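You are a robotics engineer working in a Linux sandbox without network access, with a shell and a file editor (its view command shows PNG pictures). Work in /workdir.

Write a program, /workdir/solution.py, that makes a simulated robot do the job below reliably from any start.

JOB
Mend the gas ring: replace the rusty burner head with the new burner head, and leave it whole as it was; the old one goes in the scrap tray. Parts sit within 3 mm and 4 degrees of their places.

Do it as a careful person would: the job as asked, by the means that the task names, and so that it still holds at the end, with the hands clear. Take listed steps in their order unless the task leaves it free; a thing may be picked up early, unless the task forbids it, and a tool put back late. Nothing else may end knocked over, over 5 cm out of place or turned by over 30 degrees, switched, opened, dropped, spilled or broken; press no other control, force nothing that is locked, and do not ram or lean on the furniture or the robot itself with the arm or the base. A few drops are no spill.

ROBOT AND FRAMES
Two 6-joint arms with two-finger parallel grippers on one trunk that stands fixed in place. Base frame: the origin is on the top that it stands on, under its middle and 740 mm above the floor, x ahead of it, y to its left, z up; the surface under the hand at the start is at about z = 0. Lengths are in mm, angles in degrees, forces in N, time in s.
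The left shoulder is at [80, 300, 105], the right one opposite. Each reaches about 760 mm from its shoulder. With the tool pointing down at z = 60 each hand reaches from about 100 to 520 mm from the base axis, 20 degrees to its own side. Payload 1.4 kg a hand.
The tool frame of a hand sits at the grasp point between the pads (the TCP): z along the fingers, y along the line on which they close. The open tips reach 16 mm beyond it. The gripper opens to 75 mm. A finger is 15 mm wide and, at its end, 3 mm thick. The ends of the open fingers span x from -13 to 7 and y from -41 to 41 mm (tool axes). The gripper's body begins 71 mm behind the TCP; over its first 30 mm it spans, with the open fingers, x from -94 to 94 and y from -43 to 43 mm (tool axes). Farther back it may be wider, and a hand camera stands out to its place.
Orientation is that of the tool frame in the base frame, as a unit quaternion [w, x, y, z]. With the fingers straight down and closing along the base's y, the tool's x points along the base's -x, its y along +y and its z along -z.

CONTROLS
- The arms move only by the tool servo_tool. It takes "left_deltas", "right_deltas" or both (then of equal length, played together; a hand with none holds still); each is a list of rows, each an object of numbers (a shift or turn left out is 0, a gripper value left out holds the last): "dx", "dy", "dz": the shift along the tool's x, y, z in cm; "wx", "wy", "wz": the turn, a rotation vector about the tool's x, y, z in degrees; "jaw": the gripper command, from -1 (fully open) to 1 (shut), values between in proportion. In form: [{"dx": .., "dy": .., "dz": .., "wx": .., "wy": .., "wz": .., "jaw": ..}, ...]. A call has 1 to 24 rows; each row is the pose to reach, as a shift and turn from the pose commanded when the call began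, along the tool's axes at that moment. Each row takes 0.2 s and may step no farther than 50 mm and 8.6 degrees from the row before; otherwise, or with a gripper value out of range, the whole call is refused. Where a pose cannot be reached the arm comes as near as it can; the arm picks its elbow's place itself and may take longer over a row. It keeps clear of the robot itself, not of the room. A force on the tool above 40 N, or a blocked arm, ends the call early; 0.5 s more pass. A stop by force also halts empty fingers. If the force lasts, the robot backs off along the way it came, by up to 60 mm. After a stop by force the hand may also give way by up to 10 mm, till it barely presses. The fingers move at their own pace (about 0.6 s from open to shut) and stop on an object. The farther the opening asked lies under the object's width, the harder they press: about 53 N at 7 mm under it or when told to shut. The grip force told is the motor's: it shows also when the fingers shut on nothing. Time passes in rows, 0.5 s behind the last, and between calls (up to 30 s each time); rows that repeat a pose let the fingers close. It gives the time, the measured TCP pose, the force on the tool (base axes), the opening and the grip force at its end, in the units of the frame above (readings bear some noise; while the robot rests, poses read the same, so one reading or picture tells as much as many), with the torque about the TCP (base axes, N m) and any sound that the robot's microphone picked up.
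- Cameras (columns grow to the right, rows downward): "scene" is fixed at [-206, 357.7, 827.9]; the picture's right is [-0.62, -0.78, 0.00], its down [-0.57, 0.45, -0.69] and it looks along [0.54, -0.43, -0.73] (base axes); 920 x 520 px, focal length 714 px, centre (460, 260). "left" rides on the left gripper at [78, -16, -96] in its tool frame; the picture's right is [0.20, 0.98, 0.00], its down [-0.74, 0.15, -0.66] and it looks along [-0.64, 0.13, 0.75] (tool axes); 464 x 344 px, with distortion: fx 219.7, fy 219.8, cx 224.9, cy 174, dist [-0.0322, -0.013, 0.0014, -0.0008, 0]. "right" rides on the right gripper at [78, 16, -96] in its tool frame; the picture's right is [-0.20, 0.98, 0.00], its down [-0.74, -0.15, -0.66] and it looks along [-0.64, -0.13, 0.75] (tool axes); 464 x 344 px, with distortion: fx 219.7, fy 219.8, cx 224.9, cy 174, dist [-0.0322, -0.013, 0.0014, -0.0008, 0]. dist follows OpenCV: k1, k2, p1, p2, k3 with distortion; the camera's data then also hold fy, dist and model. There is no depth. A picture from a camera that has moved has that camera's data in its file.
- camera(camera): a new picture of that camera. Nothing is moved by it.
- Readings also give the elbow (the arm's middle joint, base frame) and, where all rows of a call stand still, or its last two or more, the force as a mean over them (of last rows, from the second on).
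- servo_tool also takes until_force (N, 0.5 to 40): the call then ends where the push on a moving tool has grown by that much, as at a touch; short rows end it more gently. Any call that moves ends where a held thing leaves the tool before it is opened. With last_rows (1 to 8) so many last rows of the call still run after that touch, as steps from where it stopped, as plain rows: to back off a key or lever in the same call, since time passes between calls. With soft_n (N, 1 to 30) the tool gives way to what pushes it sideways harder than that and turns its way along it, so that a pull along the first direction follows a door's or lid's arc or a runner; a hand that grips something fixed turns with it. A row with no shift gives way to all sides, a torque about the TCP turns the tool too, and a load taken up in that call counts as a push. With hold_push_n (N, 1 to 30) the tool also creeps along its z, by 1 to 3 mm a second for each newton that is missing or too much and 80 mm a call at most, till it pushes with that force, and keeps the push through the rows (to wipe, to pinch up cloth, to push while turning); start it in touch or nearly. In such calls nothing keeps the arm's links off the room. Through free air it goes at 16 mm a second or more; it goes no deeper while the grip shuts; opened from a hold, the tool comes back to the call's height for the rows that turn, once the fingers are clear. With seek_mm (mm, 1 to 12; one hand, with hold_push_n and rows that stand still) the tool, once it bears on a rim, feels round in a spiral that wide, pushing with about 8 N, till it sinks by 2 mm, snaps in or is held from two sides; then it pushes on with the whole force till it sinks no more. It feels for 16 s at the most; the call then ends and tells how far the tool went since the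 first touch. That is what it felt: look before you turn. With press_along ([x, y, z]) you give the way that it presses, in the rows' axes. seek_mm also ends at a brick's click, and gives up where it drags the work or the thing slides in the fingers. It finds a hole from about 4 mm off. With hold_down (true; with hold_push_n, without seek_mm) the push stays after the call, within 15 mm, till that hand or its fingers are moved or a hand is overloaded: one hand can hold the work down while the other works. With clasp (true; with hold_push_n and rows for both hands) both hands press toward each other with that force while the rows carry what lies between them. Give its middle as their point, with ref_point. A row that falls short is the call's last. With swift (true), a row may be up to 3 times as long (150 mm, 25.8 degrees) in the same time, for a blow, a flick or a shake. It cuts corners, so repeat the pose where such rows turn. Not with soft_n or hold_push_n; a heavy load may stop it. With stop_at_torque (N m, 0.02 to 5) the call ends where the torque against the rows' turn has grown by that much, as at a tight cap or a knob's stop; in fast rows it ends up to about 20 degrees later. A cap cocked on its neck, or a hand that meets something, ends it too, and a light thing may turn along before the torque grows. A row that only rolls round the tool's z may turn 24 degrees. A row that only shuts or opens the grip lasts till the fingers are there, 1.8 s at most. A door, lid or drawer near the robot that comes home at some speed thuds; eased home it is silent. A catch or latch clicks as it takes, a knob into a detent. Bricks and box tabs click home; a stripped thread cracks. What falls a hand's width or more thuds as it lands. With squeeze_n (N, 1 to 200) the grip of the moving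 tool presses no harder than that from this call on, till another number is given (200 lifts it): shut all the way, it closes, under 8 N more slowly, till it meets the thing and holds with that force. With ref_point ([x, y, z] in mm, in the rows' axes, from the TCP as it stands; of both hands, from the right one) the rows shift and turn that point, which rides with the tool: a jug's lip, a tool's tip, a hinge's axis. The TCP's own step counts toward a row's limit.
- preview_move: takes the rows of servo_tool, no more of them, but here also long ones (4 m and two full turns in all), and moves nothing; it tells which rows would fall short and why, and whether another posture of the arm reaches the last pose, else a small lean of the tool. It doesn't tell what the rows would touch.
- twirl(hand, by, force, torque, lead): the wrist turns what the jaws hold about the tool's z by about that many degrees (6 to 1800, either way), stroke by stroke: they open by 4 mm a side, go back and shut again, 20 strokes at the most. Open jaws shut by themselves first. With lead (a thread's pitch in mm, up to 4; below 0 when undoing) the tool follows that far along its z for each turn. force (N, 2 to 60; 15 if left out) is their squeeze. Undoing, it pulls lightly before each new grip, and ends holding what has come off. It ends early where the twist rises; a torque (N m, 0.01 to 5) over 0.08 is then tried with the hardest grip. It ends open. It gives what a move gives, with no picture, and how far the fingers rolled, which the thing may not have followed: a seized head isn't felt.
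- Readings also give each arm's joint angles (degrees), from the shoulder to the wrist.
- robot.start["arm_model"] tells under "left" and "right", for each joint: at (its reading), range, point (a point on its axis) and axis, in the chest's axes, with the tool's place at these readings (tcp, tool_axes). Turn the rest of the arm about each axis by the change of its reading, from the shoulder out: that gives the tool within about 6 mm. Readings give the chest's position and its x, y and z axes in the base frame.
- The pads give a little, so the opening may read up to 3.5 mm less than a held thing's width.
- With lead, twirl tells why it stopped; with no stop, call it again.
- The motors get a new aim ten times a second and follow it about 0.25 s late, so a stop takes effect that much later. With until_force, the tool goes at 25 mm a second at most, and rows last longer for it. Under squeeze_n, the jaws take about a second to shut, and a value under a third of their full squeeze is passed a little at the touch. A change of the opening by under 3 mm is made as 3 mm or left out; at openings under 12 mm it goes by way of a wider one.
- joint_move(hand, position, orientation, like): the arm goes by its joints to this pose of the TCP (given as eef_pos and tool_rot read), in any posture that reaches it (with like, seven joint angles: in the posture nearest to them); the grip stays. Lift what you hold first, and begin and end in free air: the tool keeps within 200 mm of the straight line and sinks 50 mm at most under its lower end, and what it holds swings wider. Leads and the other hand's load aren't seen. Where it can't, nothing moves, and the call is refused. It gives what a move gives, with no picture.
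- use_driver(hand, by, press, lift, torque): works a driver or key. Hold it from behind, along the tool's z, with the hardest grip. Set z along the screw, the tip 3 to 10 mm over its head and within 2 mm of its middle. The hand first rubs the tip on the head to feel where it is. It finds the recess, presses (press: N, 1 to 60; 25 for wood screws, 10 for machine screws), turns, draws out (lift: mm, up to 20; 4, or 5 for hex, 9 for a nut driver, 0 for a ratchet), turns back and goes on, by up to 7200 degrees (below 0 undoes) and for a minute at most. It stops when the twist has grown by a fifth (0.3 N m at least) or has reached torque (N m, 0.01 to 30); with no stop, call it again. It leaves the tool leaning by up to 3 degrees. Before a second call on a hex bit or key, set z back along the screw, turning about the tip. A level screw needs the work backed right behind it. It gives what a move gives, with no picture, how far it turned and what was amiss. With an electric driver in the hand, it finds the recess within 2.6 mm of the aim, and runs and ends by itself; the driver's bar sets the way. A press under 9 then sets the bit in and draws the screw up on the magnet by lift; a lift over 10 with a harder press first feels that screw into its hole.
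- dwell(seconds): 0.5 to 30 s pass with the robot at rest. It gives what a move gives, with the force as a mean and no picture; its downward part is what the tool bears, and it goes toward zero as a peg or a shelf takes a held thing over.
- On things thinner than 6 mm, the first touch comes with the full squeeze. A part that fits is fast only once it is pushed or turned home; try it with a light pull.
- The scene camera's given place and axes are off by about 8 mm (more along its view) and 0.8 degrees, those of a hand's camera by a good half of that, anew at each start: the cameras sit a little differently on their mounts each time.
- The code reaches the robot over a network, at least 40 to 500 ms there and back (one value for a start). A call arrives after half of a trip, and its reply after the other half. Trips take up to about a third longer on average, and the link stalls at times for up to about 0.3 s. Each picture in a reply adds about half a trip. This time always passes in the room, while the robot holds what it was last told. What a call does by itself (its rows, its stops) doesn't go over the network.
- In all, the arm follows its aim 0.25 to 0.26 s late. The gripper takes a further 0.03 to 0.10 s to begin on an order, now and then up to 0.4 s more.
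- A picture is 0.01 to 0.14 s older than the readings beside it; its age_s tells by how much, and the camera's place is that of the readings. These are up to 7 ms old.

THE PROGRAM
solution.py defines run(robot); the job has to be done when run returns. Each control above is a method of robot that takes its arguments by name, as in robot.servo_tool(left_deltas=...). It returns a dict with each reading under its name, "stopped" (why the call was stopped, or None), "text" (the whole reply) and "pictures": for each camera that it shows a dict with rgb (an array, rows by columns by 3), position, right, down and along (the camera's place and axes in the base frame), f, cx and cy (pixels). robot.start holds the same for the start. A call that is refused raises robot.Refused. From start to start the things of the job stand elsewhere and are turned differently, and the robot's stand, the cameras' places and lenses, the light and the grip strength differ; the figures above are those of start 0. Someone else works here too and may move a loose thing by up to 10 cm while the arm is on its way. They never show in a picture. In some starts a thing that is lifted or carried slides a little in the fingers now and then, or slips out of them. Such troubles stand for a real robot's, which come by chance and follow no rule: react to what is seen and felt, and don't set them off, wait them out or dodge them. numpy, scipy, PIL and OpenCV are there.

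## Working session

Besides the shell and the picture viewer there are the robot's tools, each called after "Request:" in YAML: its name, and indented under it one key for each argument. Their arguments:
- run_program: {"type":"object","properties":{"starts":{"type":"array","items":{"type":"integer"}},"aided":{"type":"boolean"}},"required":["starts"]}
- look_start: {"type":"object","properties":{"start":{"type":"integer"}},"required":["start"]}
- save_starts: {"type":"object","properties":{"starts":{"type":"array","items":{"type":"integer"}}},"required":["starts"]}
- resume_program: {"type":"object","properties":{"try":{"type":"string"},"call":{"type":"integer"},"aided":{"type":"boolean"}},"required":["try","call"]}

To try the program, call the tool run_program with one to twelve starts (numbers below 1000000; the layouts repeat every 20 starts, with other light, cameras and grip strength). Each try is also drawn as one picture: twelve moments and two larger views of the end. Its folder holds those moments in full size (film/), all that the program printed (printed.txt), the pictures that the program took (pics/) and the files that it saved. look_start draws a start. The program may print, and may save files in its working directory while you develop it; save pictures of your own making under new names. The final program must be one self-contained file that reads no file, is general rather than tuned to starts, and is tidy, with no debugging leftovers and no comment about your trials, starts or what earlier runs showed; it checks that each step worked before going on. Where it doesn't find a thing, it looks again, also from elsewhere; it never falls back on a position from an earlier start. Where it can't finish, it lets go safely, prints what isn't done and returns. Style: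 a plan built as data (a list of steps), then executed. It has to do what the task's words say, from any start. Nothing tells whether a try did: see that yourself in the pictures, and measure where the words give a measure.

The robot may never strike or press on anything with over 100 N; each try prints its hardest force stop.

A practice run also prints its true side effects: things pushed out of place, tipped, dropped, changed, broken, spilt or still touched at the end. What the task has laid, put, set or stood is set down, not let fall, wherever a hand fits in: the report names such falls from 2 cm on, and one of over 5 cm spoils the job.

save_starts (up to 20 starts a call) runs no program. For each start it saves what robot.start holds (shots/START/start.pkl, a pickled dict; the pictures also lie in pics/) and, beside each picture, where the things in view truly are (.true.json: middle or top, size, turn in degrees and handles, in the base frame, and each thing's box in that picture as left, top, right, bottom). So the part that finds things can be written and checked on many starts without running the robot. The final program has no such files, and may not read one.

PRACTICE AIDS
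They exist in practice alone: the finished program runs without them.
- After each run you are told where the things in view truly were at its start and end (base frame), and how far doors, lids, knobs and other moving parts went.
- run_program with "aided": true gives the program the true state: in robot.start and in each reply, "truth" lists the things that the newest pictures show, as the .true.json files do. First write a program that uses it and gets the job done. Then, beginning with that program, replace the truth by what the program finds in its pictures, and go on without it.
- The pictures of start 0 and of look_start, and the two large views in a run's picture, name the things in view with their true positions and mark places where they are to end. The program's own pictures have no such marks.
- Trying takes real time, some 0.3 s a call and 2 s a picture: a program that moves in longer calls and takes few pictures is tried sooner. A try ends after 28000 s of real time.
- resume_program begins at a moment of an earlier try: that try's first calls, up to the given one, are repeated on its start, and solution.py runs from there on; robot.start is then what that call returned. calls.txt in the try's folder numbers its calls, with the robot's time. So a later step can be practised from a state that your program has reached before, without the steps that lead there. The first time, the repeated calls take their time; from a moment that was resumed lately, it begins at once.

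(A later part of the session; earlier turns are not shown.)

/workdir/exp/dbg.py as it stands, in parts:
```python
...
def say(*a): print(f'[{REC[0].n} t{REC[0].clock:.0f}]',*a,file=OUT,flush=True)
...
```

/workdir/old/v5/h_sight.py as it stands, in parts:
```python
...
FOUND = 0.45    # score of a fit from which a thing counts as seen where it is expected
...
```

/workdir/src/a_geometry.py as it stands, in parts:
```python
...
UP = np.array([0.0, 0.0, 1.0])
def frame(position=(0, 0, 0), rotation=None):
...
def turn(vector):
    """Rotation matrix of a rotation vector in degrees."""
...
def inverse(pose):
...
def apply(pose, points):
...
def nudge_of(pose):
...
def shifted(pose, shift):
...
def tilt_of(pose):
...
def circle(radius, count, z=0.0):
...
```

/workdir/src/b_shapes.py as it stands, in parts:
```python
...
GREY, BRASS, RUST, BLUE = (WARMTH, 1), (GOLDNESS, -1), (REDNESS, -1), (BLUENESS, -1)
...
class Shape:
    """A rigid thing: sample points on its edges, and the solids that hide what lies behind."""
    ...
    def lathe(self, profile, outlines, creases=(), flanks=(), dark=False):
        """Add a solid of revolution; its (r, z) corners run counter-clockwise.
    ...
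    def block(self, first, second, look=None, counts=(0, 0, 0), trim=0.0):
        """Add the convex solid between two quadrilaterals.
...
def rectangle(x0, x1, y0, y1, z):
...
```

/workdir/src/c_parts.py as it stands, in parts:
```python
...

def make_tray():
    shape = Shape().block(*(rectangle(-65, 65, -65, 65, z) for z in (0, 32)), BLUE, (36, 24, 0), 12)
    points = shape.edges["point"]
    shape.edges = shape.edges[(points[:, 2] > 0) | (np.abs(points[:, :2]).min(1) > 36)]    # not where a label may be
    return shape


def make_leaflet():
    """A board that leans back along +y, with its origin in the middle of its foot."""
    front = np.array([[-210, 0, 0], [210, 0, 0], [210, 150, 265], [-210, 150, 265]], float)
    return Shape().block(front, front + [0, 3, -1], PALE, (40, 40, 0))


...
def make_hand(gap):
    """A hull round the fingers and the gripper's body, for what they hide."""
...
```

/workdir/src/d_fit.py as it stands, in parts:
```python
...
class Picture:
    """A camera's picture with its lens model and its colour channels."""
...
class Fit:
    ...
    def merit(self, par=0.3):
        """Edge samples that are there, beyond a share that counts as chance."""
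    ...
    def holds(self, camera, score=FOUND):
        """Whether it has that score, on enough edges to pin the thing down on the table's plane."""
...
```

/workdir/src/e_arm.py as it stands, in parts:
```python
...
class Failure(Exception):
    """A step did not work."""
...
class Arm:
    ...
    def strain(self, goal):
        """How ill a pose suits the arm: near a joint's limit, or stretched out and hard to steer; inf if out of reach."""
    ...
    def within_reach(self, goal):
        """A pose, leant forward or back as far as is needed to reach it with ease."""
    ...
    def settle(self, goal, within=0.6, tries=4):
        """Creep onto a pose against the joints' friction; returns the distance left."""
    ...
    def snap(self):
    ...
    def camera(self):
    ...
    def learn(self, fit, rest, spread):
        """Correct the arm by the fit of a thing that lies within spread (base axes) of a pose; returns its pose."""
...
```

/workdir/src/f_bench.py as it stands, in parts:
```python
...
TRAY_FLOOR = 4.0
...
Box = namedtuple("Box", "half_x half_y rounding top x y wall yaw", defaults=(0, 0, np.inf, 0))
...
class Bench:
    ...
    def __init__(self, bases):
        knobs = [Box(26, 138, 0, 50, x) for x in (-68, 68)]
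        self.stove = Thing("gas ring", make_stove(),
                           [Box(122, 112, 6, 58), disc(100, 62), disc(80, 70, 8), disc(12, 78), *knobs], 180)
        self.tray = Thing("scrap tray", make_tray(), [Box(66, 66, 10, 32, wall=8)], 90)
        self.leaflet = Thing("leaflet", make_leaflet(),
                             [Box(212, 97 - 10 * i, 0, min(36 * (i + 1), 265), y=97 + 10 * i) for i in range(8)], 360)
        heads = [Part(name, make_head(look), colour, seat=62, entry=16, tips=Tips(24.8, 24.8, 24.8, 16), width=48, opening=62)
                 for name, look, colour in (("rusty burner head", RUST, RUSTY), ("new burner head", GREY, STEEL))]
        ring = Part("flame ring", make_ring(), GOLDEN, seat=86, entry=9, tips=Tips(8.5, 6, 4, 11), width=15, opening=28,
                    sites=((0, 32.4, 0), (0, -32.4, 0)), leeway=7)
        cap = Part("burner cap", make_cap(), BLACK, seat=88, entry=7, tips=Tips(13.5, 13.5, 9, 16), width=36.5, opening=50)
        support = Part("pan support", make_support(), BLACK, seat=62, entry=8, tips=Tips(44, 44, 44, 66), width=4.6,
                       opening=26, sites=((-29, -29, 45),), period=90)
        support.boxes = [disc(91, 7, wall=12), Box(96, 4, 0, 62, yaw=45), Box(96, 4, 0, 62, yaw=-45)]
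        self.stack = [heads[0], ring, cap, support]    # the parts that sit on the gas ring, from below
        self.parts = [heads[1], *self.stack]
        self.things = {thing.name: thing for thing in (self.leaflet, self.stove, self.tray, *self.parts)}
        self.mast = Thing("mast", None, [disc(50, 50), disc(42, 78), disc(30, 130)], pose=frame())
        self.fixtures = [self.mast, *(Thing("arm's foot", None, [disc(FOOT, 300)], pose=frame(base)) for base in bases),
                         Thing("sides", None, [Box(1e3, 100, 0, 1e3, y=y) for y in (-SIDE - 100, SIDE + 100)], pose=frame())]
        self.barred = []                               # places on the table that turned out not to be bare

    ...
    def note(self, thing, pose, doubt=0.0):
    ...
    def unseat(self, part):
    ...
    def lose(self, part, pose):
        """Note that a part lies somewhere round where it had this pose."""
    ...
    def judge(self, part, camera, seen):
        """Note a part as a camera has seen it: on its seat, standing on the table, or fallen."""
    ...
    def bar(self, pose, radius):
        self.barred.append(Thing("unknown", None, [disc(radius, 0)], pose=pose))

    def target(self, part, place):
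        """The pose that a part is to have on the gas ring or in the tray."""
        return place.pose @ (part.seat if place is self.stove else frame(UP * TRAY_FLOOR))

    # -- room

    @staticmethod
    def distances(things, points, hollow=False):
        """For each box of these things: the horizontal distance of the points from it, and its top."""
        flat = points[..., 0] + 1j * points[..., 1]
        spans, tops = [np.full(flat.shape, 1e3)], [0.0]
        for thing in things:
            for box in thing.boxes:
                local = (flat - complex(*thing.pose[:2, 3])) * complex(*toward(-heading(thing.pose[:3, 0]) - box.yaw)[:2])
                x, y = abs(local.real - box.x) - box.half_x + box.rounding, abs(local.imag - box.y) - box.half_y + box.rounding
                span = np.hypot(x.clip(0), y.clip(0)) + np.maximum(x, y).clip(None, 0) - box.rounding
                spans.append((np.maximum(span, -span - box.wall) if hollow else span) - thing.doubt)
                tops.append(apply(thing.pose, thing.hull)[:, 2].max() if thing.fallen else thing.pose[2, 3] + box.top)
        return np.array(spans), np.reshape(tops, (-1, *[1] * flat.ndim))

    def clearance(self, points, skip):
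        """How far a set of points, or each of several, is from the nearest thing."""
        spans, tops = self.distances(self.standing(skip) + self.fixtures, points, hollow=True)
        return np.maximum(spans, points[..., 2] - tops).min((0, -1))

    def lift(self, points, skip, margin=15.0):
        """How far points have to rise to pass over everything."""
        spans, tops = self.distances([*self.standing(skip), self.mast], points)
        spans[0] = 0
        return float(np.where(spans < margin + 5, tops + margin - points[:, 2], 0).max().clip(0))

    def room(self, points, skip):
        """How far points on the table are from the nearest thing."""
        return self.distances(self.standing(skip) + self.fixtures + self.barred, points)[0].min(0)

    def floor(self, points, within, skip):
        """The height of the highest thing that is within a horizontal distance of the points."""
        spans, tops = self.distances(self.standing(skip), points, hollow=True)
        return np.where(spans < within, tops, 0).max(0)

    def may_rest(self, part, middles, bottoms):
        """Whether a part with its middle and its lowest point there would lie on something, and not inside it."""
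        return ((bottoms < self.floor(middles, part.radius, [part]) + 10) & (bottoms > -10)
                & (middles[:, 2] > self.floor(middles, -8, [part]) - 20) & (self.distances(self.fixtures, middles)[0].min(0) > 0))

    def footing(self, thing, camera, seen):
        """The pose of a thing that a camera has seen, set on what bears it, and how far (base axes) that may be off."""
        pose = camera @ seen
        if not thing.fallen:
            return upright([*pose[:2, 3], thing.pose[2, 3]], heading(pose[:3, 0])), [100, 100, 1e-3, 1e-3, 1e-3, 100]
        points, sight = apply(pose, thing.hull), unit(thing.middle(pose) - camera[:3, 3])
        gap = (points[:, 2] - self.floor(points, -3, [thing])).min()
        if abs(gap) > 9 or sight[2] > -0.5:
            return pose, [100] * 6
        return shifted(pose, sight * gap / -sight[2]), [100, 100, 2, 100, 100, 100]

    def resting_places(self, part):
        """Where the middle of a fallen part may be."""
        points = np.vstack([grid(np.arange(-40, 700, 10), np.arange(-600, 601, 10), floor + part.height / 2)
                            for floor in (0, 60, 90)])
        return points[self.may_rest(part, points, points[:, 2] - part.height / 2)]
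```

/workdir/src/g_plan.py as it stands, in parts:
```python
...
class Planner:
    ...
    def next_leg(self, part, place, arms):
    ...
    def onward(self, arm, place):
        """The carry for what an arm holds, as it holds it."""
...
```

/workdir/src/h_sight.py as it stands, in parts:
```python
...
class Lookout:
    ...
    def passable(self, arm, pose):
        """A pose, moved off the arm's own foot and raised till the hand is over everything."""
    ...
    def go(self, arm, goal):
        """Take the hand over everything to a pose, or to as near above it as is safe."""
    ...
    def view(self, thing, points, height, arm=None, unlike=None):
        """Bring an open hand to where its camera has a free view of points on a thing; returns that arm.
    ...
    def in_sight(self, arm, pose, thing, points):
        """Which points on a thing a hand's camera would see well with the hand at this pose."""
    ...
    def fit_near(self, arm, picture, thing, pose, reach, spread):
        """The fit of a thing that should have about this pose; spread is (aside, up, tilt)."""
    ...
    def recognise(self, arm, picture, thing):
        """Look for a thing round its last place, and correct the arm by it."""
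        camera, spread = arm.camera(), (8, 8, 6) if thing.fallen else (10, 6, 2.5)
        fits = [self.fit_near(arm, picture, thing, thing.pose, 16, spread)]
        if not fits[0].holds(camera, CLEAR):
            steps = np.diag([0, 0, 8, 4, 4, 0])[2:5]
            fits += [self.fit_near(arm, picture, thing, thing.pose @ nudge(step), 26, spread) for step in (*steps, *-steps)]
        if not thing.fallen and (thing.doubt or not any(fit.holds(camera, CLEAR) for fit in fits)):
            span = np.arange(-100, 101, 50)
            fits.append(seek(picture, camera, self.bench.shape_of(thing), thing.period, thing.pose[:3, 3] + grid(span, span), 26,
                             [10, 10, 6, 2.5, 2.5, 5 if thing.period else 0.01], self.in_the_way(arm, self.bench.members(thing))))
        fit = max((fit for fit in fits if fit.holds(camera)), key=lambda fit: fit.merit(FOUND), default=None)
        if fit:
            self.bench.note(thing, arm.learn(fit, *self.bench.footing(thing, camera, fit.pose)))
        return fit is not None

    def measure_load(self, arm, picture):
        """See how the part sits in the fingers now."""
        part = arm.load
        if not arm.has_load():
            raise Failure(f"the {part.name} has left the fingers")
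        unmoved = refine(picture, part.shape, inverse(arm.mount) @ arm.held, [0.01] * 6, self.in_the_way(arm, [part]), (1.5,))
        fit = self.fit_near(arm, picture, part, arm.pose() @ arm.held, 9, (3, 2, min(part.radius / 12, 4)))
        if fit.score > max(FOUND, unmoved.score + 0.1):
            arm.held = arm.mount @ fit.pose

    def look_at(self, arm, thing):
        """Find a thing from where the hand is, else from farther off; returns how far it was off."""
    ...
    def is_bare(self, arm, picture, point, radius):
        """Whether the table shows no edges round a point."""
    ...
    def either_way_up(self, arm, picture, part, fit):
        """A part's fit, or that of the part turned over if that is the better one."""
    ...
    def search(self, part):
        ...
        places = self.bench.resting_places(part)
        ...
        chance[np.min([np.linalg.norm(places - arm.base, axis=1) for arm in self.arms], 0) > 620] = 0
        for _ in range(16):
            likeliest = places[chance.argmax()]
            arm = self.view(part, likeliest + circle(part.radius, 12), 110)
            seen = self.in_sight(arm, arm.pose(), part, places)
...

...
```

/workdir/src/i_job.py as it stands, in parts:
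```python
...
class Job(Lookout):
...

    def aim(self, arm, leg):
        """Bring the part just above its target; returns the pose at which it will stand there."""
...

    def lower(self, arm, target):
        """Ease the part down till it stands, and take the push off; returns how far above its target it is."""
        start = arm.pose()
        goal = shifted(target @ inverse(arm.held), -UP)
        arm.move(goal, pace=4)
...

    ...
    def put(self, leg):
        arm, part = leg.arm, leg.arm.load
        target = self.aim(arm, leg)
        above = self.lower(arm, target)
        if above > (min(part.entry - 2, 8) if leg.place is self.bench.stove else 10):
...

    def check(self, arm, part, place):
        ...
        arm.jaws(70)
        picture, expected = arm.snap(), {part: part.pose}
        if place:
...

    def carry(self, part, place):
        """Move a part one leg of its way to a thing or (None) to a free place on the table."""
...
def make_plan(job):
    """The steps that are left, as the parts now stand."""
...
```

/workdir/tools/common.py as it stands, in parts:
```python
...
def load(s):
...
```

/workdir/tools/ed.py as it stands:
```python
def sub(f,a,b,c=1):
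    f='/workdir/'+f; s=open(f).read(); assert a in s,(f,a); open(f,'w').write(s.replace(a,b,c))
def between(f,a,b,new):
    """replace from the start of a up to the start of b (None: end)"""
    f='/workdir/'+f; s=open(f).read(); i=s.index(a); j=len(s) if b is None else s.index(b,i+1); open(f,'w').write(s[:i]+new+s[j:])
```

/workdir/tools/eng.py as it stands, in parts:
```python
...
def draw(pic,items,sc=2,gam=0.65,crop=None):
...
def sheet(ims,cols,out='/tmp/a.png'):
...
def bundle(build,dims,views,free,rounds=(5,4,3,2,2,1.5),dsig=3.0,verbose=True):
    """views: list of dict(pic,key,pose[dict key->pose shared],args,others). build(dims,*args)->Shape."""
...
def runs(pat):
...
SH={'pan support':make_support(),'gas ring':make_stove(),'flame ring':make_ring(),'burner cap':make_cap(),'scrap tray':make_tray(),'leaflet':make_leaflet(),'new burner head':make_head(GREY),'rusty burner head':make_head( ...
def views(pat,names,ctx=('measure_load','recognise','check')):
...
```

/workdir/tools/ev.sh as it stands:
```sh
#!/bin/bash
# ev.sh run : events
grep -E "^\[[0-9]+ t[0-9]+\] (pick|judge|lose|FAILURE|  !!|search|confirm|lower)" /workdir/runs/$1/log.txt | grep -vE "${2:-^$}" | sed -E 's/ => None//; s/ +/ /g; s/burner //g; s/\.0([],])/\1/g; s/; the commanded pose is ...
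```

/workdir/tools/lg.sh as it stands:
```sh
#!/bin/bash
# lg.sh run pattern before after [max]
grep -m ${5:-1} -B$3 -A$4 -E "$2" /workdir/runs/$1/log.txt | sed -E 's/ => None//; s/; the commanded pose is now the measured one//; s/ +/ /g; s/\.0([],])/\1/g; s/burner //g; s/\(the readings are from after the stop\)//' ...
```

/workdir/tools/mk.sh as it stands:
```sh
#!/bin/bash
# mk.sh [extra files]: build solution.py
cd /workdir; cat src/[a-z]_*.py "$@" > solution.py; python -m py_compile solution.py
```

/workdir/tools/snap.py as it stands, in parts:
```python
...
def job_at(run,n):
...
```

View /tmp/b.png

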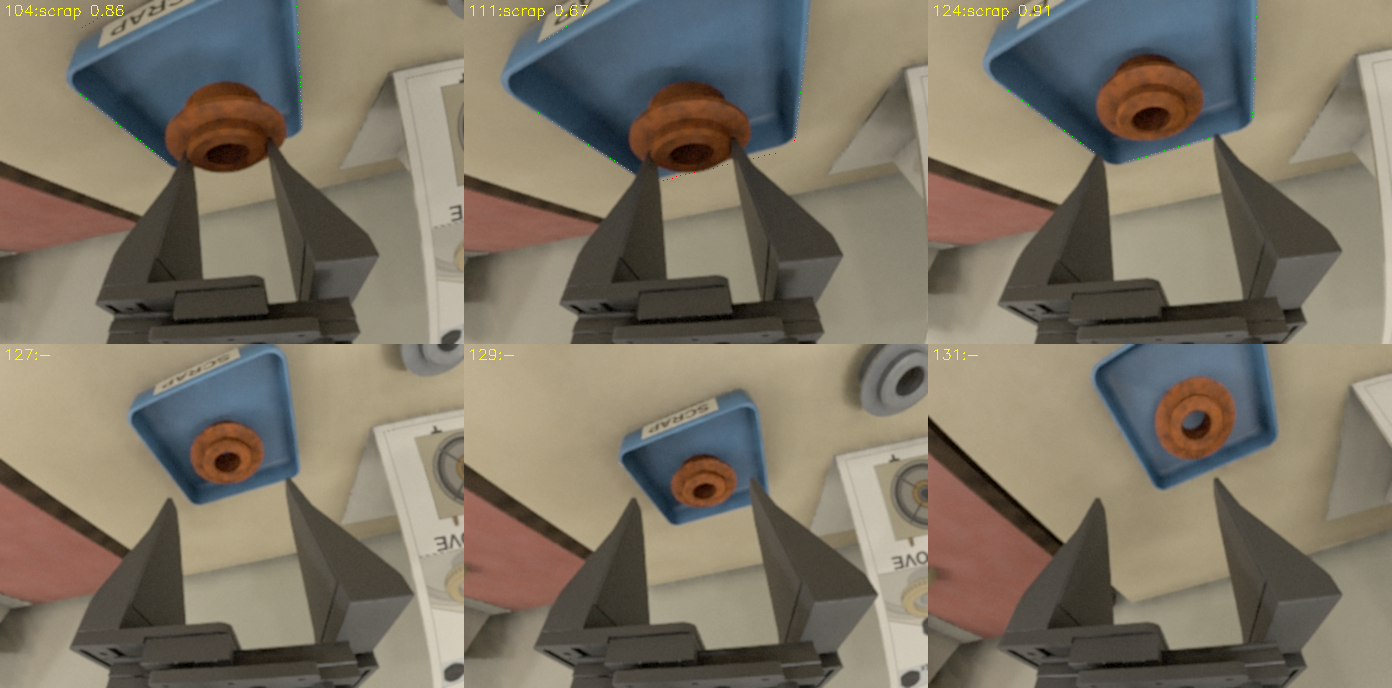

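```bash
cd /workdir/tools && export OMP_NUM_THREADS=1 OPENBLAS_NUM_THREADS=1 && python - <<'EOF'
from ed import *
between('src/c_parts.py','def make_tray():','def make_leaflet','''def make_tray():
    shape = Shape()
    for angle in range(0, 360, 90):
        shape.block(*(rectangle(62, 65, -65, 65, z) @ turn(UP * angle) for z in (0, 32)))
    edges = Shape().block(*(rectangle(-65, 65, -65, 65, z) for z in (0, 32)), BLUE, (36, 24, 0), 12).edges
    shape.edges = edges[(edges["point"][:, 2] > 0) | (np.abs(edges["point"][:, :2]).min(1) > 36)]    # not at a label
    return shape


''')
sub('src/f_bench.py','[Box(66, 66, 10, 32, wall=8)], 90)','[Box(66, 66, 10, 32, wall=8), Box(66, 66, 10, TRAY_FLOOR)], 90)')
sub('src/f_bench.py','[part]) + 10) & (bottoms > -10)','[part]) + 13) & (bottoms > -13)')
between('src/h_sight.py','        fit = max((fit for fit in fits if fit.holds(camera))','    def measure_load','''        fit = max(fits, key=lambda fit: fit.merit(FOUND))
        if fit.holds(camera):
            self.bench.note(thing, arm.learn(fit, *self.bench.footing(thing, camera, fit.pose)))
        return fit.holds(camera)

''')
sub('src/h_sight.py','''        for _ in range(16):
            likeliest = places[chance.argmax()]
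            arm = self.view(part, likeliest + circle(part.radius, 12), 110)''','''        for height in (110, 110, 70, 140) * 6:
            likeliest = places[chance.argmax()]
            arm = self.view(part, likeliest + circle(part.radius, 12), height)''')
between('src/i_job.py','    def aim(self, arm, leg):','    def lower(','''    @staticmethod
    def holding(arm, pose, height):
        """The hand's pose that has its load that high above a pose."""
        return shifted(pose @ inverse(arm.held), UP * height)

    def target_on(self, arm, place):
        """The pose for a hand's load on a thing that was found moved."""
        leg = self.planner.onward(arm, place)
        if leg.place is not place:
            raise Failure(f"the {arm.side} hand does not reach the {place.name} where it is now")
        return leg.target

    def aim_at_table(self, arm, target):
        """Bring the load just above its place, if that is bare; returns the pose at which it will stand there."""
        part, middle = arm.load, arm.load.middle(target)
        self.go(arm, self.holding(arm, target, 35))
        picture = arm.snap()
        self.measure_load(arm, picture)
        if not self.is_bare(arm, picture, middle, part.radius + 10):
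            self.bench.bar(frame(middle), part.radius)
            raise Failure(f"the place for the {part.name} is not bare")
        arm.settle(self.holding(arm, target, 14), 2)
        return target

    def aim_at_tray(self, arm, target):
        """The same for the tray, which is first seen from where the load leaves both pairs of its rims in view."""
        tray = self.bench.tray
        rims = tray.shape.edges[tray.shape.edges["point"][:, 2] > 0]
        points, ways = apply(tray.pose, rims["point"] + UP), rims["tangent"][:, :2] ** 2
        poses = [arm.within_reach(self.passable(arm, self.holding(arm, target, height) @ frame([back, aside, 0])))
                 for height, back, aside in product((50, 90), (0, 35), (0, -50, 50))]
        self.go(arm, max(poses, key=lambda pose: min(*self.in_sight(arm, pose, tray, points) @ ways, 30) - arm.strain(pose)))
        self.look_at(arm, tray)
        target = self.target_on(arm, tray)
        self.go(arm, self.holding(arm, target, 35))
        arm.settle(self.holding(arm, target, 14), 2)
        return target

    def aim_at_stove(self, arm, target):
        """The same for the gas ring, over which the load is steered by sight."""
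        part, stove, rise = arm.load, self.bench.stove, arm.load.entry + 8
        self.go(arm, self.holding(arm, target, 35))
        for play in 1.2 + 0.3 * np.arange(6):
            on_stove = inverse(stove.pose) @ target
            target = self.target_on(arm, stove) if self.look_at(arm, stove) > 25 else stove.pose @ on_stove
            miss = nudge_of(inverse(shifted(target, UP * rise)) @ arm.pose() @ arm.held)
            if np.abs(miss / [play, play, 4, 2.5, 2.5, 1.5 if part.period else 10]).max() < 1:
                return target
            if np.hypot(*miss[:2]) > 12 or abs(miss[5]) > 15:
                self.go(arm, self.holding(arm, target, rise))
            arm.settle(self.holding(arm, target, rise))
        raise Failure(f"the {part.name} could not be lined up with the {stove.name}")

''')
sub('src/i_job.py','goal = shifted(target @ inverse(arm.held), -UP)','goal = self.holding(arm, target, -1)')
sub('src/i_job.py','''        target = self.aim(arm, leg)
''','''        aim = {None: self.aim_at_table, self.bench.tray: self.aim_at_tray, self.bench.stove: self.aim_at_stove}[leg.place]
        target = aim(arm, leg.target)
''')
between('src/i_job.py','        picture, expected = arm.snap(), {part: part.pose}','    def carry','''        bench, picture, expected = self.bench, arm.snap(), {part: part.pose}
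        if place is bench.stove:
            self.recognise(arm, picture, place)
            expected = {other: bench.target(other, place) for other in [*bench.stack, part]}
            bench.note(part, expected[part])
        for other, pose in expected.items():
            fit = self.fit_near(arm, picture, other, pose, 8, (4, 2, 6 if other.fallen and tilt_of(pose) > 45 else 2.5))
            if other is part and fit.score > FOUND and (place or self.either_way_up(arm, picture, part, fit) is fit):
                bench.judge(part, arm.camera(), fit.pose)
            elif other is part or fit.count > 60 and fit.score < 0.3:
                bench.lose(other, pose)
        if place is bench.tray:
            self.look_at(arm, place)

''')
EOF
grep -n "self.aim\b\|\.aim(" ../src/*.py ../tools/*.py ../exp/dbg.py | head; cat mkres.py; cat > t_tray.py <<'EOF'
from snap import *
# which viewpoints get chosen over the tray
ims=[]
for run in sorted(glob.glob('/workdir/runs/018*')):
    run=run.split('/')[-1]; S=pickle.load(open(f'/workdir/runs/{run}/snaps.pkl','rb'))
    for n in sorted(S)[::-1]:
        job,L=job_at(run,n); p=make_plan(job)
        if p and p[0].place is job.bench.tray: break
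    part=p[0].part; leg=job.planner.next_leg(part,job.bench.tray,job.arms); arm=leg.arm; arm.load,arm.held=part,inverse(leg.grip); job.bench.unseat(part); job.readings[arm.side+'_finger_gap']=47
    tray=job.bench.tray; rims = tray.shape.edges[tray.shape.edges["point"][:, 2] > 0]; points, ways = apply(tray.pose, rims["point"] + UP), rims["tangent"][:, :2] ** 2
    o=[(k,arm.within_reach(job.passable(arm, job.holding(arm, leg.target, k[0]) @ frame([k[1],k[2], 0])))) for k in product((50, 90), (0, 35), (0, -50, 50))]
    v=[(min(job.in_sight(arm, pose, tray, points) @ ways),arm.strain(pose)) for k,pose in o]
    print(run,f'lean {180-tilt_of(leg.grip):.0f}',[int(a) for a,b in v],np.round([b for a,b in v]),o[np.argmax([min(a,30)-b for a,b in v])][0])
EOF
python t_tray.py
```

```text
# mkres.py run n : writes exp/res.py, which restores the program's state at call n of that run
import pickle,sys,zlib,base64,numpy as np
run,n=sys.argv[1],int(sys.argv[2]); S=pickle.load(open(f'/workdir/runs/{run}/snaps.pkl','rb')); L=pickle.load(open(f'/workdir/runs/{run}/log.pkl','rb'))
st={k:v for k,v in L[0][1].items() if k!='truth'}; st['pictures']={k:v for k,v in st['pictures'].items() if k!='scene'}
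for p in st['pictures'].values(): p['rgb']=np.zeros_like(p['rgb'])
for _,r in L[1:n+1]: st.update({k:v for k,v in r.items() if k not in('pictures','truth','_args')})
open('/workdir/exp/res.py','w').write(f"import zlib,base64\nRESUME[0]=pickle.loads(zlib.decompress(base64.b64decode({base64.b64encode(zlib.compress(pickle.dumps(dict(n=n,snap=S[n],start=st))))!r})))\n")
018_start56 lean 24 [16, 9, 31, 28, 31, 26, 7, 11, 17, 25, 28, 30] [0. 0. 0. 0. 0. 0. 0. 0. 0. 0. 0. 0.] (50, 0, 50)
018_start57 lean 24 [2, 8, 20, 27, 30, 25, 5, 10, 13, 24, 9, 30] [0. 0. 0. 0. 0. 0. 0. 0. 0. 0. 0. 0.] (50, 35, -50)
018_start58 lean 16 [11, 7, 28, 39, 27, 28, 4, 3, 18, 23, 19, 26] [0. 0. 0. 0. 0. 0. 0. 1. 1. 0. 0. 0.] (50, 35, 0)
018_start59 lean 8 [20, 20, 30, 39, 26, 27, 11, 13, 24, 26, 29, 25] [0. 0. 0. 0. 0. 0. 0. 0. 0. 0. 0. 0.] (50, 0, 50)
018_start60 lean 8 [9, 10, 31, 40, 27, 28, 0, 9, 32, 24, 31, 29] [0. 0. 0. 0. 0. 0. 0. 0. 0. 0. 0. 0.] (50, 0, 50)
018_start61 lean 16 [15, 11, 30, 42, 30, 27, 3, 7, 20, 24, 31, 29] [0. 0. 0. 0. 0. 0. 0. 0. 0. 0. 0. 0.] (50, 0, 50)
018_start62 lean 8 [26, 14, 24, 40, 30, 24, 22, 13, 24, 28, 24, 24] [0. 0. 0. 0. 0. 0. 0. 0. 0. 0. 0. 0.] (50, 35, 0)
018_start63 lean 16 [25, 17, 20, 30, 20, 26, 23, 18, 18, 25, 18, 22] [0. 0. 0. 0. 0. 0. 0. 0. 0. 0. 0. 0.] (50, 35, 0)
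018_start64 lean 8 [26, 19, 31, 41, 28, 27, 18, 8, 34, 24, 32, 29] [0. 0. 0. 0. 0. 0. 0. 0. 0. 0. 0. 0.] (50, 0, 50)
018_start65 lean 24 [13, 18, 22, 28, 25, 25, 7, 18, 11, 21, 26, 26] [0. 0. 0. 0. 0. 0. 0. 0. 0. 0. 0. 0.] (50, 35, 0)
018_start66 lean 24 [8, 4, 29, 27, 28, 24, 8, 9, 16, 21, 14, 28] [0. 0. 0. 0. 0. 0. 0. 0. 0. 0. 0. 0.] (50, 0, 50)
018_start67 lean 24 [14, 7, 27, 29, 23, 24, 10, 7, 19, 22, 13, 27] [0. 0. 0. 0. 0. 0. 0. 0. 0. 0. 0. 0.] (50, 35, 0)
```

```bash
cd /workdir/tools && python - <<'EOF'
from ed import *
sub('src/i_job.py','min(*self.in_sight(arm, pose, tray, points) @ ways, 30) - arm.strain(pose)','min(self.in_sight(arm, pose, tray, points) @ ways) - arm.strain(pose)')
EOF
cd .. && cat > exp/losetray.py <<'EOF'
_chk=Job.check; ONCE=[0]
def _check(s,arm,part,place):
    _chk(s,arm,part,place)
    if place is s.bench.tray and not ONCE[0]: ONCE[0]=1; say('FORCED LOSE'); s.bench.lose(part,part.pose)
Job.check=_check
EOF
tools/mk.sh exp/dbg.py exp/losetray.py; for r in 58 60 62 67; do echo == $r; tools/ev.sh 018_start$r '^\S+ \S+ (pick|lower)|seated|standing' | head -14; done
```

```text
== 58
[117 t187] judge rusty head FALLEN [ 485.8 -302.4 17. ] tilt 1 
[162 t247] !! servo_tool stopped in row 5 (left hand): the held thing left the tool {}
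[162 t247] FAILURE in go the left arm was stopped: stopped in row 5 (left hand): the held thing left the tool
[162 t247] lose flame ring [276.3 380.8 65.2] yaw-36.6 tilt2.0 
[169 t263] confirm flame ring => True 
[169 t263] search flame ring 
== 60
[160 t243] judge rusty head FALLEN [ 394.9 -210.2 16.8] tilt 1 
[262 t383] !! servo_tool stopped in row 5 (left hand): the held thing left the tool {}
[262 t383] FAILURE in go the left arm was stopped: stopped in row 5 (left hand): the held thing left the tool
[262 t383] lose pan support [350.3 334. 116.4] yaw136.1 tilt1.0 
[264 t386] !! servo_tool None {'left hand out of reach, approached as far as the arm can': 'row 4 (row 4: joint 4 at its end (1 is at the shoulder); short by 4.0 mm and 0.0 degrees)'}
[269 t408] confirm pan support => True 
[269 t408] search pan support 
== 62
[73 t116] !! servo_tool stopped in row 6 (left hand): the held thing left the tool {}
[73 t116] FAILURE in go the left arm was stopped: stopped in row 6 (left hand): the held thing left the tool
[73 t116] lose flame ring [317.4 202.1 112.4] yaw81.0 tilt0.6 
[80 t133] judge flame ring FALLEN [319.8 178. 78.6] tilt 20 
[80 t133] confirm flame ring => True 
[80 t133] search flame ring 
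[162 t255] judge rusty head FALLEN [ 351.7 -348.5 16.6] tilt 0 
== 67
[16 t39] !! servo_tool stopped in row 4 (left hand): the held thing left the tool {}
[16 t39] FAILURE in go the left arm was stopped: stopped in row 4 (left hand): the held thing left the tool
[16 t39] lose pan support [297.1 130.4 118.4] yaw-122.2 tilt0.3 
[18 t42] !! servo_tool None {'left hand out of reach, approached as far as the arm can': 'row 5 (row 5: joint 4 at its end (1 is at the shoulder); short by 9.0 mm and 0.0 degrees)'}
[25 t74] confirm pan support => True 
[25 t74] search pan support 
[87 t155] !! servo_tool stopped in row 4 (left hand): the held thing left the tool {}
[87 t155] FAILURE in pick the left arm was stopped: stopped in row 4 (left hand): the held thing left the tool
[87 t155] lose flame ring [296.1 130.3 105.5] yaw-122.9 tilt0.1 
[95 t172] confirm flame ring => True 
[95 t172] search flame ring 
[154 t249] judge rusty head FALLEN [ 431. -239.9 16.6] tilt 0 
```

Request:
run_program:
  starts: [65,56]

```text
start 65: the program ran to its end; ended at 335 s after 255 calls; force stops 0; side effects: none; picture: runs/019_start65/film.png
truly, at the start (base frame, mm): gas ring middle [286.0, 94.0, 39.0], turned -116.0 degrees; new burner head middle [381.0, -155.0, 17.0], turned 86.0 degrees; flame ring middle [275.0, 100.0, 94.0], turned -116.0 degrees; burner cap middle [275.0, 100.0, 99.0], turned -116.0 degrees; pan support middle [275.0, 100.0, 93.0], turned -116.0 degrees; rusty burner head middle [275.0, 100.0, 79.0], turned -116.0 degrees; scrap tray top [421.0, -341.0, 4.0], turned -89.0 degrees; scrap tray middle [421.0, -341.0, 16.0], turned -89.0 degrees; gas ring knob middle [143.0, 97.0, 34.0], turned to 0.0 degrees (shut 0.0, open 90.0); leaflet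 middle [582.0, 11.0, 133.0], turned -95.0 degrees
truly, at the end (base frame, mm): gas ring middle [286.0, 94.0, 39.0], turned -116.0 degrees; new burner head middle [275.0, 100.0, 79.0], turned 151.0 degrees; flame ring middle [274.0, 100.0, 94.0], turned -118.0 degrees; burner cap middle [275.0, 100.0, 99.0], turned -116.0 degrees; pan support middle [275.0, 99.0, 93.0], turned -116.0 degrees; rusty burner head middle [434.0, -343.0, 21.0], turned 173.0 degrees; scrap tray top [421.0, -341.0, 4.0], turned -89.0 degrees; scrap tray middle [421.0, -341.0, 16.0], turned -89.0 degrees; gas ring knob middle [143.0, 97.0, 34.0], turned to 0.0 degrees (shut 0.0, open 90.0)
truly, parts that move: gas ring knob turns from 0 (shut) to 90 (open) degrees: 0 at the start, 0 to 0 on the way, 0 at the end

start 56: the program ran to its end; ended at 366 s after 252 calls; force stops 0; side effects: none; picture: runs/019_start56/film.png
truly, at the start (base frame, mm): gas ring middle [288.0, 107.0, 39.0], turned -51.0 degrees; new burner head middle [335.0, -157.0, 17.0], turned 150.0 degrees; flame ring middle [278.0, 99.0, 94.0], turned -51.0 degrees; burner cap middle [278.0, 99.0, 99.0], turned -51.0 degrees; pan support middle [278.0, 99.0, 93.0], turned -51.0 degrees; rusty burner head middle [278.0, 99.0, 79.0], turned -51.0 degrees; scrap tray top [507.0, -285.0, 4.0], turned -110.0 degrees; scrap tray middle [507.0, -285.0, 16.0], turned -110.0 degrees; leaflet middle [594.0, 132.0, 133.0], turned -92.0 degrees; gas ring knob middle [225.0, -22.0, 34.0], turned to 0.0 degrees (shut 0.0, open 90.0)
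truly, at the end (base frame, mm): gas ring middle [288.0, 107.0, 39.0], turned -51.0 degrees; new burner head middle [279.0, 100.0, 79.0], turned -178.0 degrees; flame ring middle [278.0, 100.0, 94.0], turned -58.0 degrees; burner cap middle [278.0, 100.0, 99.0], turned -51.0 degrees; pan support middle [279.0, 101.0, 93.0], turned -51.0 degrees; rusty burner head middle [508.0, -285.0, 21.0], turned -111.0 degrees; scrap tray top [507.0, -285.0, 4.0], turned -110.0 degrees; scrap tray middle [507.0, -285.0, 16.0], turned -110.0 degrees; gas ring knob middle [225.0, -22.0, 34.0], turned to 0.0 degrees (shut 0.0, open 90.0); leaflet middle [594.0, 132.0, 133.0], turned -92.0 degrees
truly, parts that move: gas ring knob turns from 0 (shut) to 90 (open) degrees: 0 at the start, 0 to 0 on the way, 0 at the end
```

```bash
cd /workdir && tools/lg.sh 019_start65 'pick rusty' 0 26; cd tools; export OMP_NUM_THREADS=1; python - <<'EOF'
from eng import *
np.set_printoptions(precision=1,suppress=True,linewidth=200)
_,L,F=next(runs('019_start65')); xs=[x for x in F if x[1]=='scrap tray' and x[-1]=='recognise']
for x in xs: print(x[0],round(x[3],2),x[4],nudge_of(inverse(xs[0][6])@x[2]) if x[0]==xs[0][0] else '')
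x=xs[0]; pic=Picture(L[x[0]][1]['pictures']['right']); best=max([y for y in xs if y[0]==x[0]],key=lambda y:(y[3]-.45)*y[4])
sheet([draw(pic,[(SH['scrap tray'],y[2],[(make_hand(47) if n=='hand' else SH[n],p) for n,p in y[5]])],sc=3,crop=(40,0,340,200)) for y in (x,best)],2)
EOF
```

```text
[102 t144] pick rusty head scrap tray => right 
[102 t144] onward right scrap tray => Leg(0.0 right lean 23 -> scrap tray tilt 0) 
[105 t151] go right [ 411.3 -346. 89. ] yaw172.5 tilt156.9 at [ 406.8 -337.3 77.7] F[-1.6, 0.1, -4.3] gap 47.2
[106 t151] measure_load right Fit(0.73 n181 w74) [ 408.5 -336.4 35.6] yaw-5.8 tilt1.9 held [14.2 0.1 39.6] gap 47.2 
[106 t151] recognise right scrap tray => True Fit(0.89 n56 w15) [ 431.7 -349.9 -0. ] yaw0.9 tilt0.0 resid [ 0.1 -0.2 -1.8 0.1 1.8 -0.4] 
[106 t151] onward right scrap tray => Leg(0.0 right lean 23 -> scrap tray tilt 0) 
[108 t154] go right [ 429.2 -349.6 81. ] yaw172.3 tilt156.9 at [ 429. -348.9 91.7] F[-0.1, 0.1, -2] gap 47.2
[110 t156] settle [ 429.2 -349.6 60. ] yaw172.3 tilt156.9 2 => 1.32 
[114 t160] lower right [ 431.7 -349.9 4. ] yaw-5.7 tilt0.0 => -0.35 at [ 429.9 -349.5 45.8] F[-0.5, -0.3, -0.9] gap 47.2
[115 t161] jaws 53.20 => 53.30 at [ 434.4 -350. 46.7] F[0.7, -1.3, 0.8] gap 53.3
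[116 t162] settle [ 431.1 -349.5 54. ] yaw172.0 tilt155.6 3 => 2.72 
[117 t163] jaws 62 => 61.20 at [ 433.2 -350.3 55.1] F[0.2, -0.4, -0.6] gap 61.2
[118 t164] let_go right 
[119 t165] jaws 70 => 69.10 at [ 434.6 -350.5 77.8] F[0.3, 0.3, -0.1] gap 69.1
[120 t165] fit_near right rusty head [ 431.7 -349.9 3.7] yaw-5.7 tilt0.0 8 4,2,2.50 => Fit(0.73 n198 w86) 
[120 t165] judge rusty head FALLEN [ 431.1 -351. 21.4] tilt 2 
[121 t165] recognise right scrap tray => True Fit(0.99 n66 w8) [ 418.5 -349.9 -0. ] yaw1.2 tilt0.0 resid [ 3.8 0.1 -1.3 -1.4 1.5 -0.4] 
[121 t165] check right rusty head scrap tray 
[121 t165] FORCED LOSE
[121 t165] lose rusty head [ 431. -351.6 4.9] yaw-5.7 tilt1.9 
[121 t165] put Leg(0.0 right lean 23 -> scrap tray tilt 0) 
[121 t165] carry rusty head scrap tray 
[123 t168] go right [ 405.2 -346.7 126.5] yaw172.3 tilt168.0 at [ 404.5 -346.2 129.2] F[-0.1, -0.6, 0.6] gap 69.1
[124 t168] spot right rusty head => Fit(0.76 n216 w58) 
[125 t177] go right [ 429.3 -376.5 86.6] yaw-102.9 tilt168.0 at [ 430.6 -375.9 87.3] F[-0.8, -0.3, -0.9] gap 69.1
[126 t177] spot right rusty head => Fit(0.76 n201 w59) 
[126 t177] fit_near right rusty head [ 434.7 -352.8 3.8] yaw-154.0 tilt1.7 16 10,10,3 => Fit(0.76 n200 w59) 
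106 0.49 70 [-0.   1.3 -5.5  0.7  1.9 -2. ]
106 0.23 65 [-13.5  15.9   8.8  -0.1  -0.   -0.1]
106 0.84 56 [-19.9   2.6  -2.3   3.9   1.8  -2. ]
106 0.71 57 [-13.9   1.8  -5.1   0.7   1.9  -2. ]
106 0.88 56 [-20.    1.9  -5.6  -0.3   1.9  -1.9]
106 0.43 59 [-22.2  -0.2   0.   -3.8   0.   -2.4]
106 0.89 56 [-20.    2.   -5.1   0.4   1.9  -1.9]
106 0.89 56 [-20.    2.   -5.1   0.5   1.9  -1.9]
106 0.89 56 [-20.    2.   -5.2   0.3   1.9  -1.9]
121 0.99 66 
```

View /tmp/a.png

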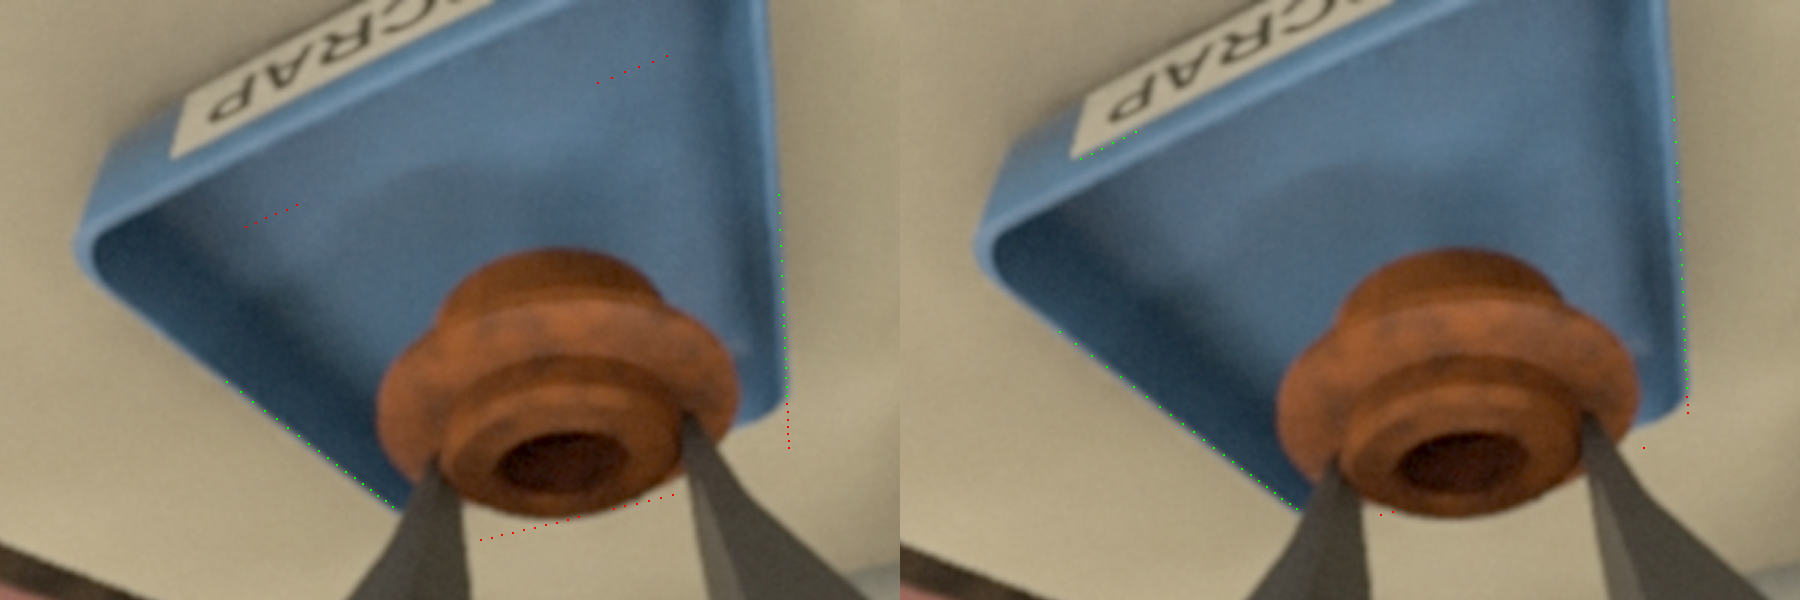

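```bash
cd /workdir/tools && export OMP_NUM_THREADS=1 OPENBLAS_NUM_THREADS=1 && python - <<'EOF'
from eng import *
def build(d):
    r,h,t=d['r'],d['h'],d['t']
    shape = Shape()
    for angle in range(0, 360, 90):
        shape.block(*(rectangle(h-3, h, r-h, h-r, z) @ turn(UP * angle) for z in (0, t)))
    sides = Shape().block(*(rectangle(-h, h, -h, h, z) for z in (0, t)), BLUE, (36, 24, 0), 12).edges
    corners = Shape().lathe([(0, 0), (r, 0), (r, t), (0, t)], {1: BLUE, 2: BLUE}, flanks=[1]).edges
    corners["point"][:, :2] += np.copysign(h-r, corners["point"][:, :2])
    shape.edges = np.concatenate([sides[sides["point"][:, 2] > 0], corners])
    return shape
V=[v for p in ('016*','017*','018*') for v in views(p,('scrap tray',),('recognise',)) if v['score']>0.8]
for v in V: v['others']=[o for o in v['others']]
print(len(V))
for r in (6,9): dims,poses=bundle(build,dict(r=r,h=65,t=32.5),V,['r','t'],rounds=(3,2,2,1.5))
sh=build(dims); sheet([draw(v['pic'],[(sh,poses[v['key']],v['others'])],sc=2,crop=(20,0,400,220)) for v in V[:12:2]],2)
EOF
```

```text
82
score 0.92 min 0.80 r=11.94(0.11) t=22.72(0.35)
score 0.91 min 0.64 r=11.96(0.11) t=23.32(0.35)
```

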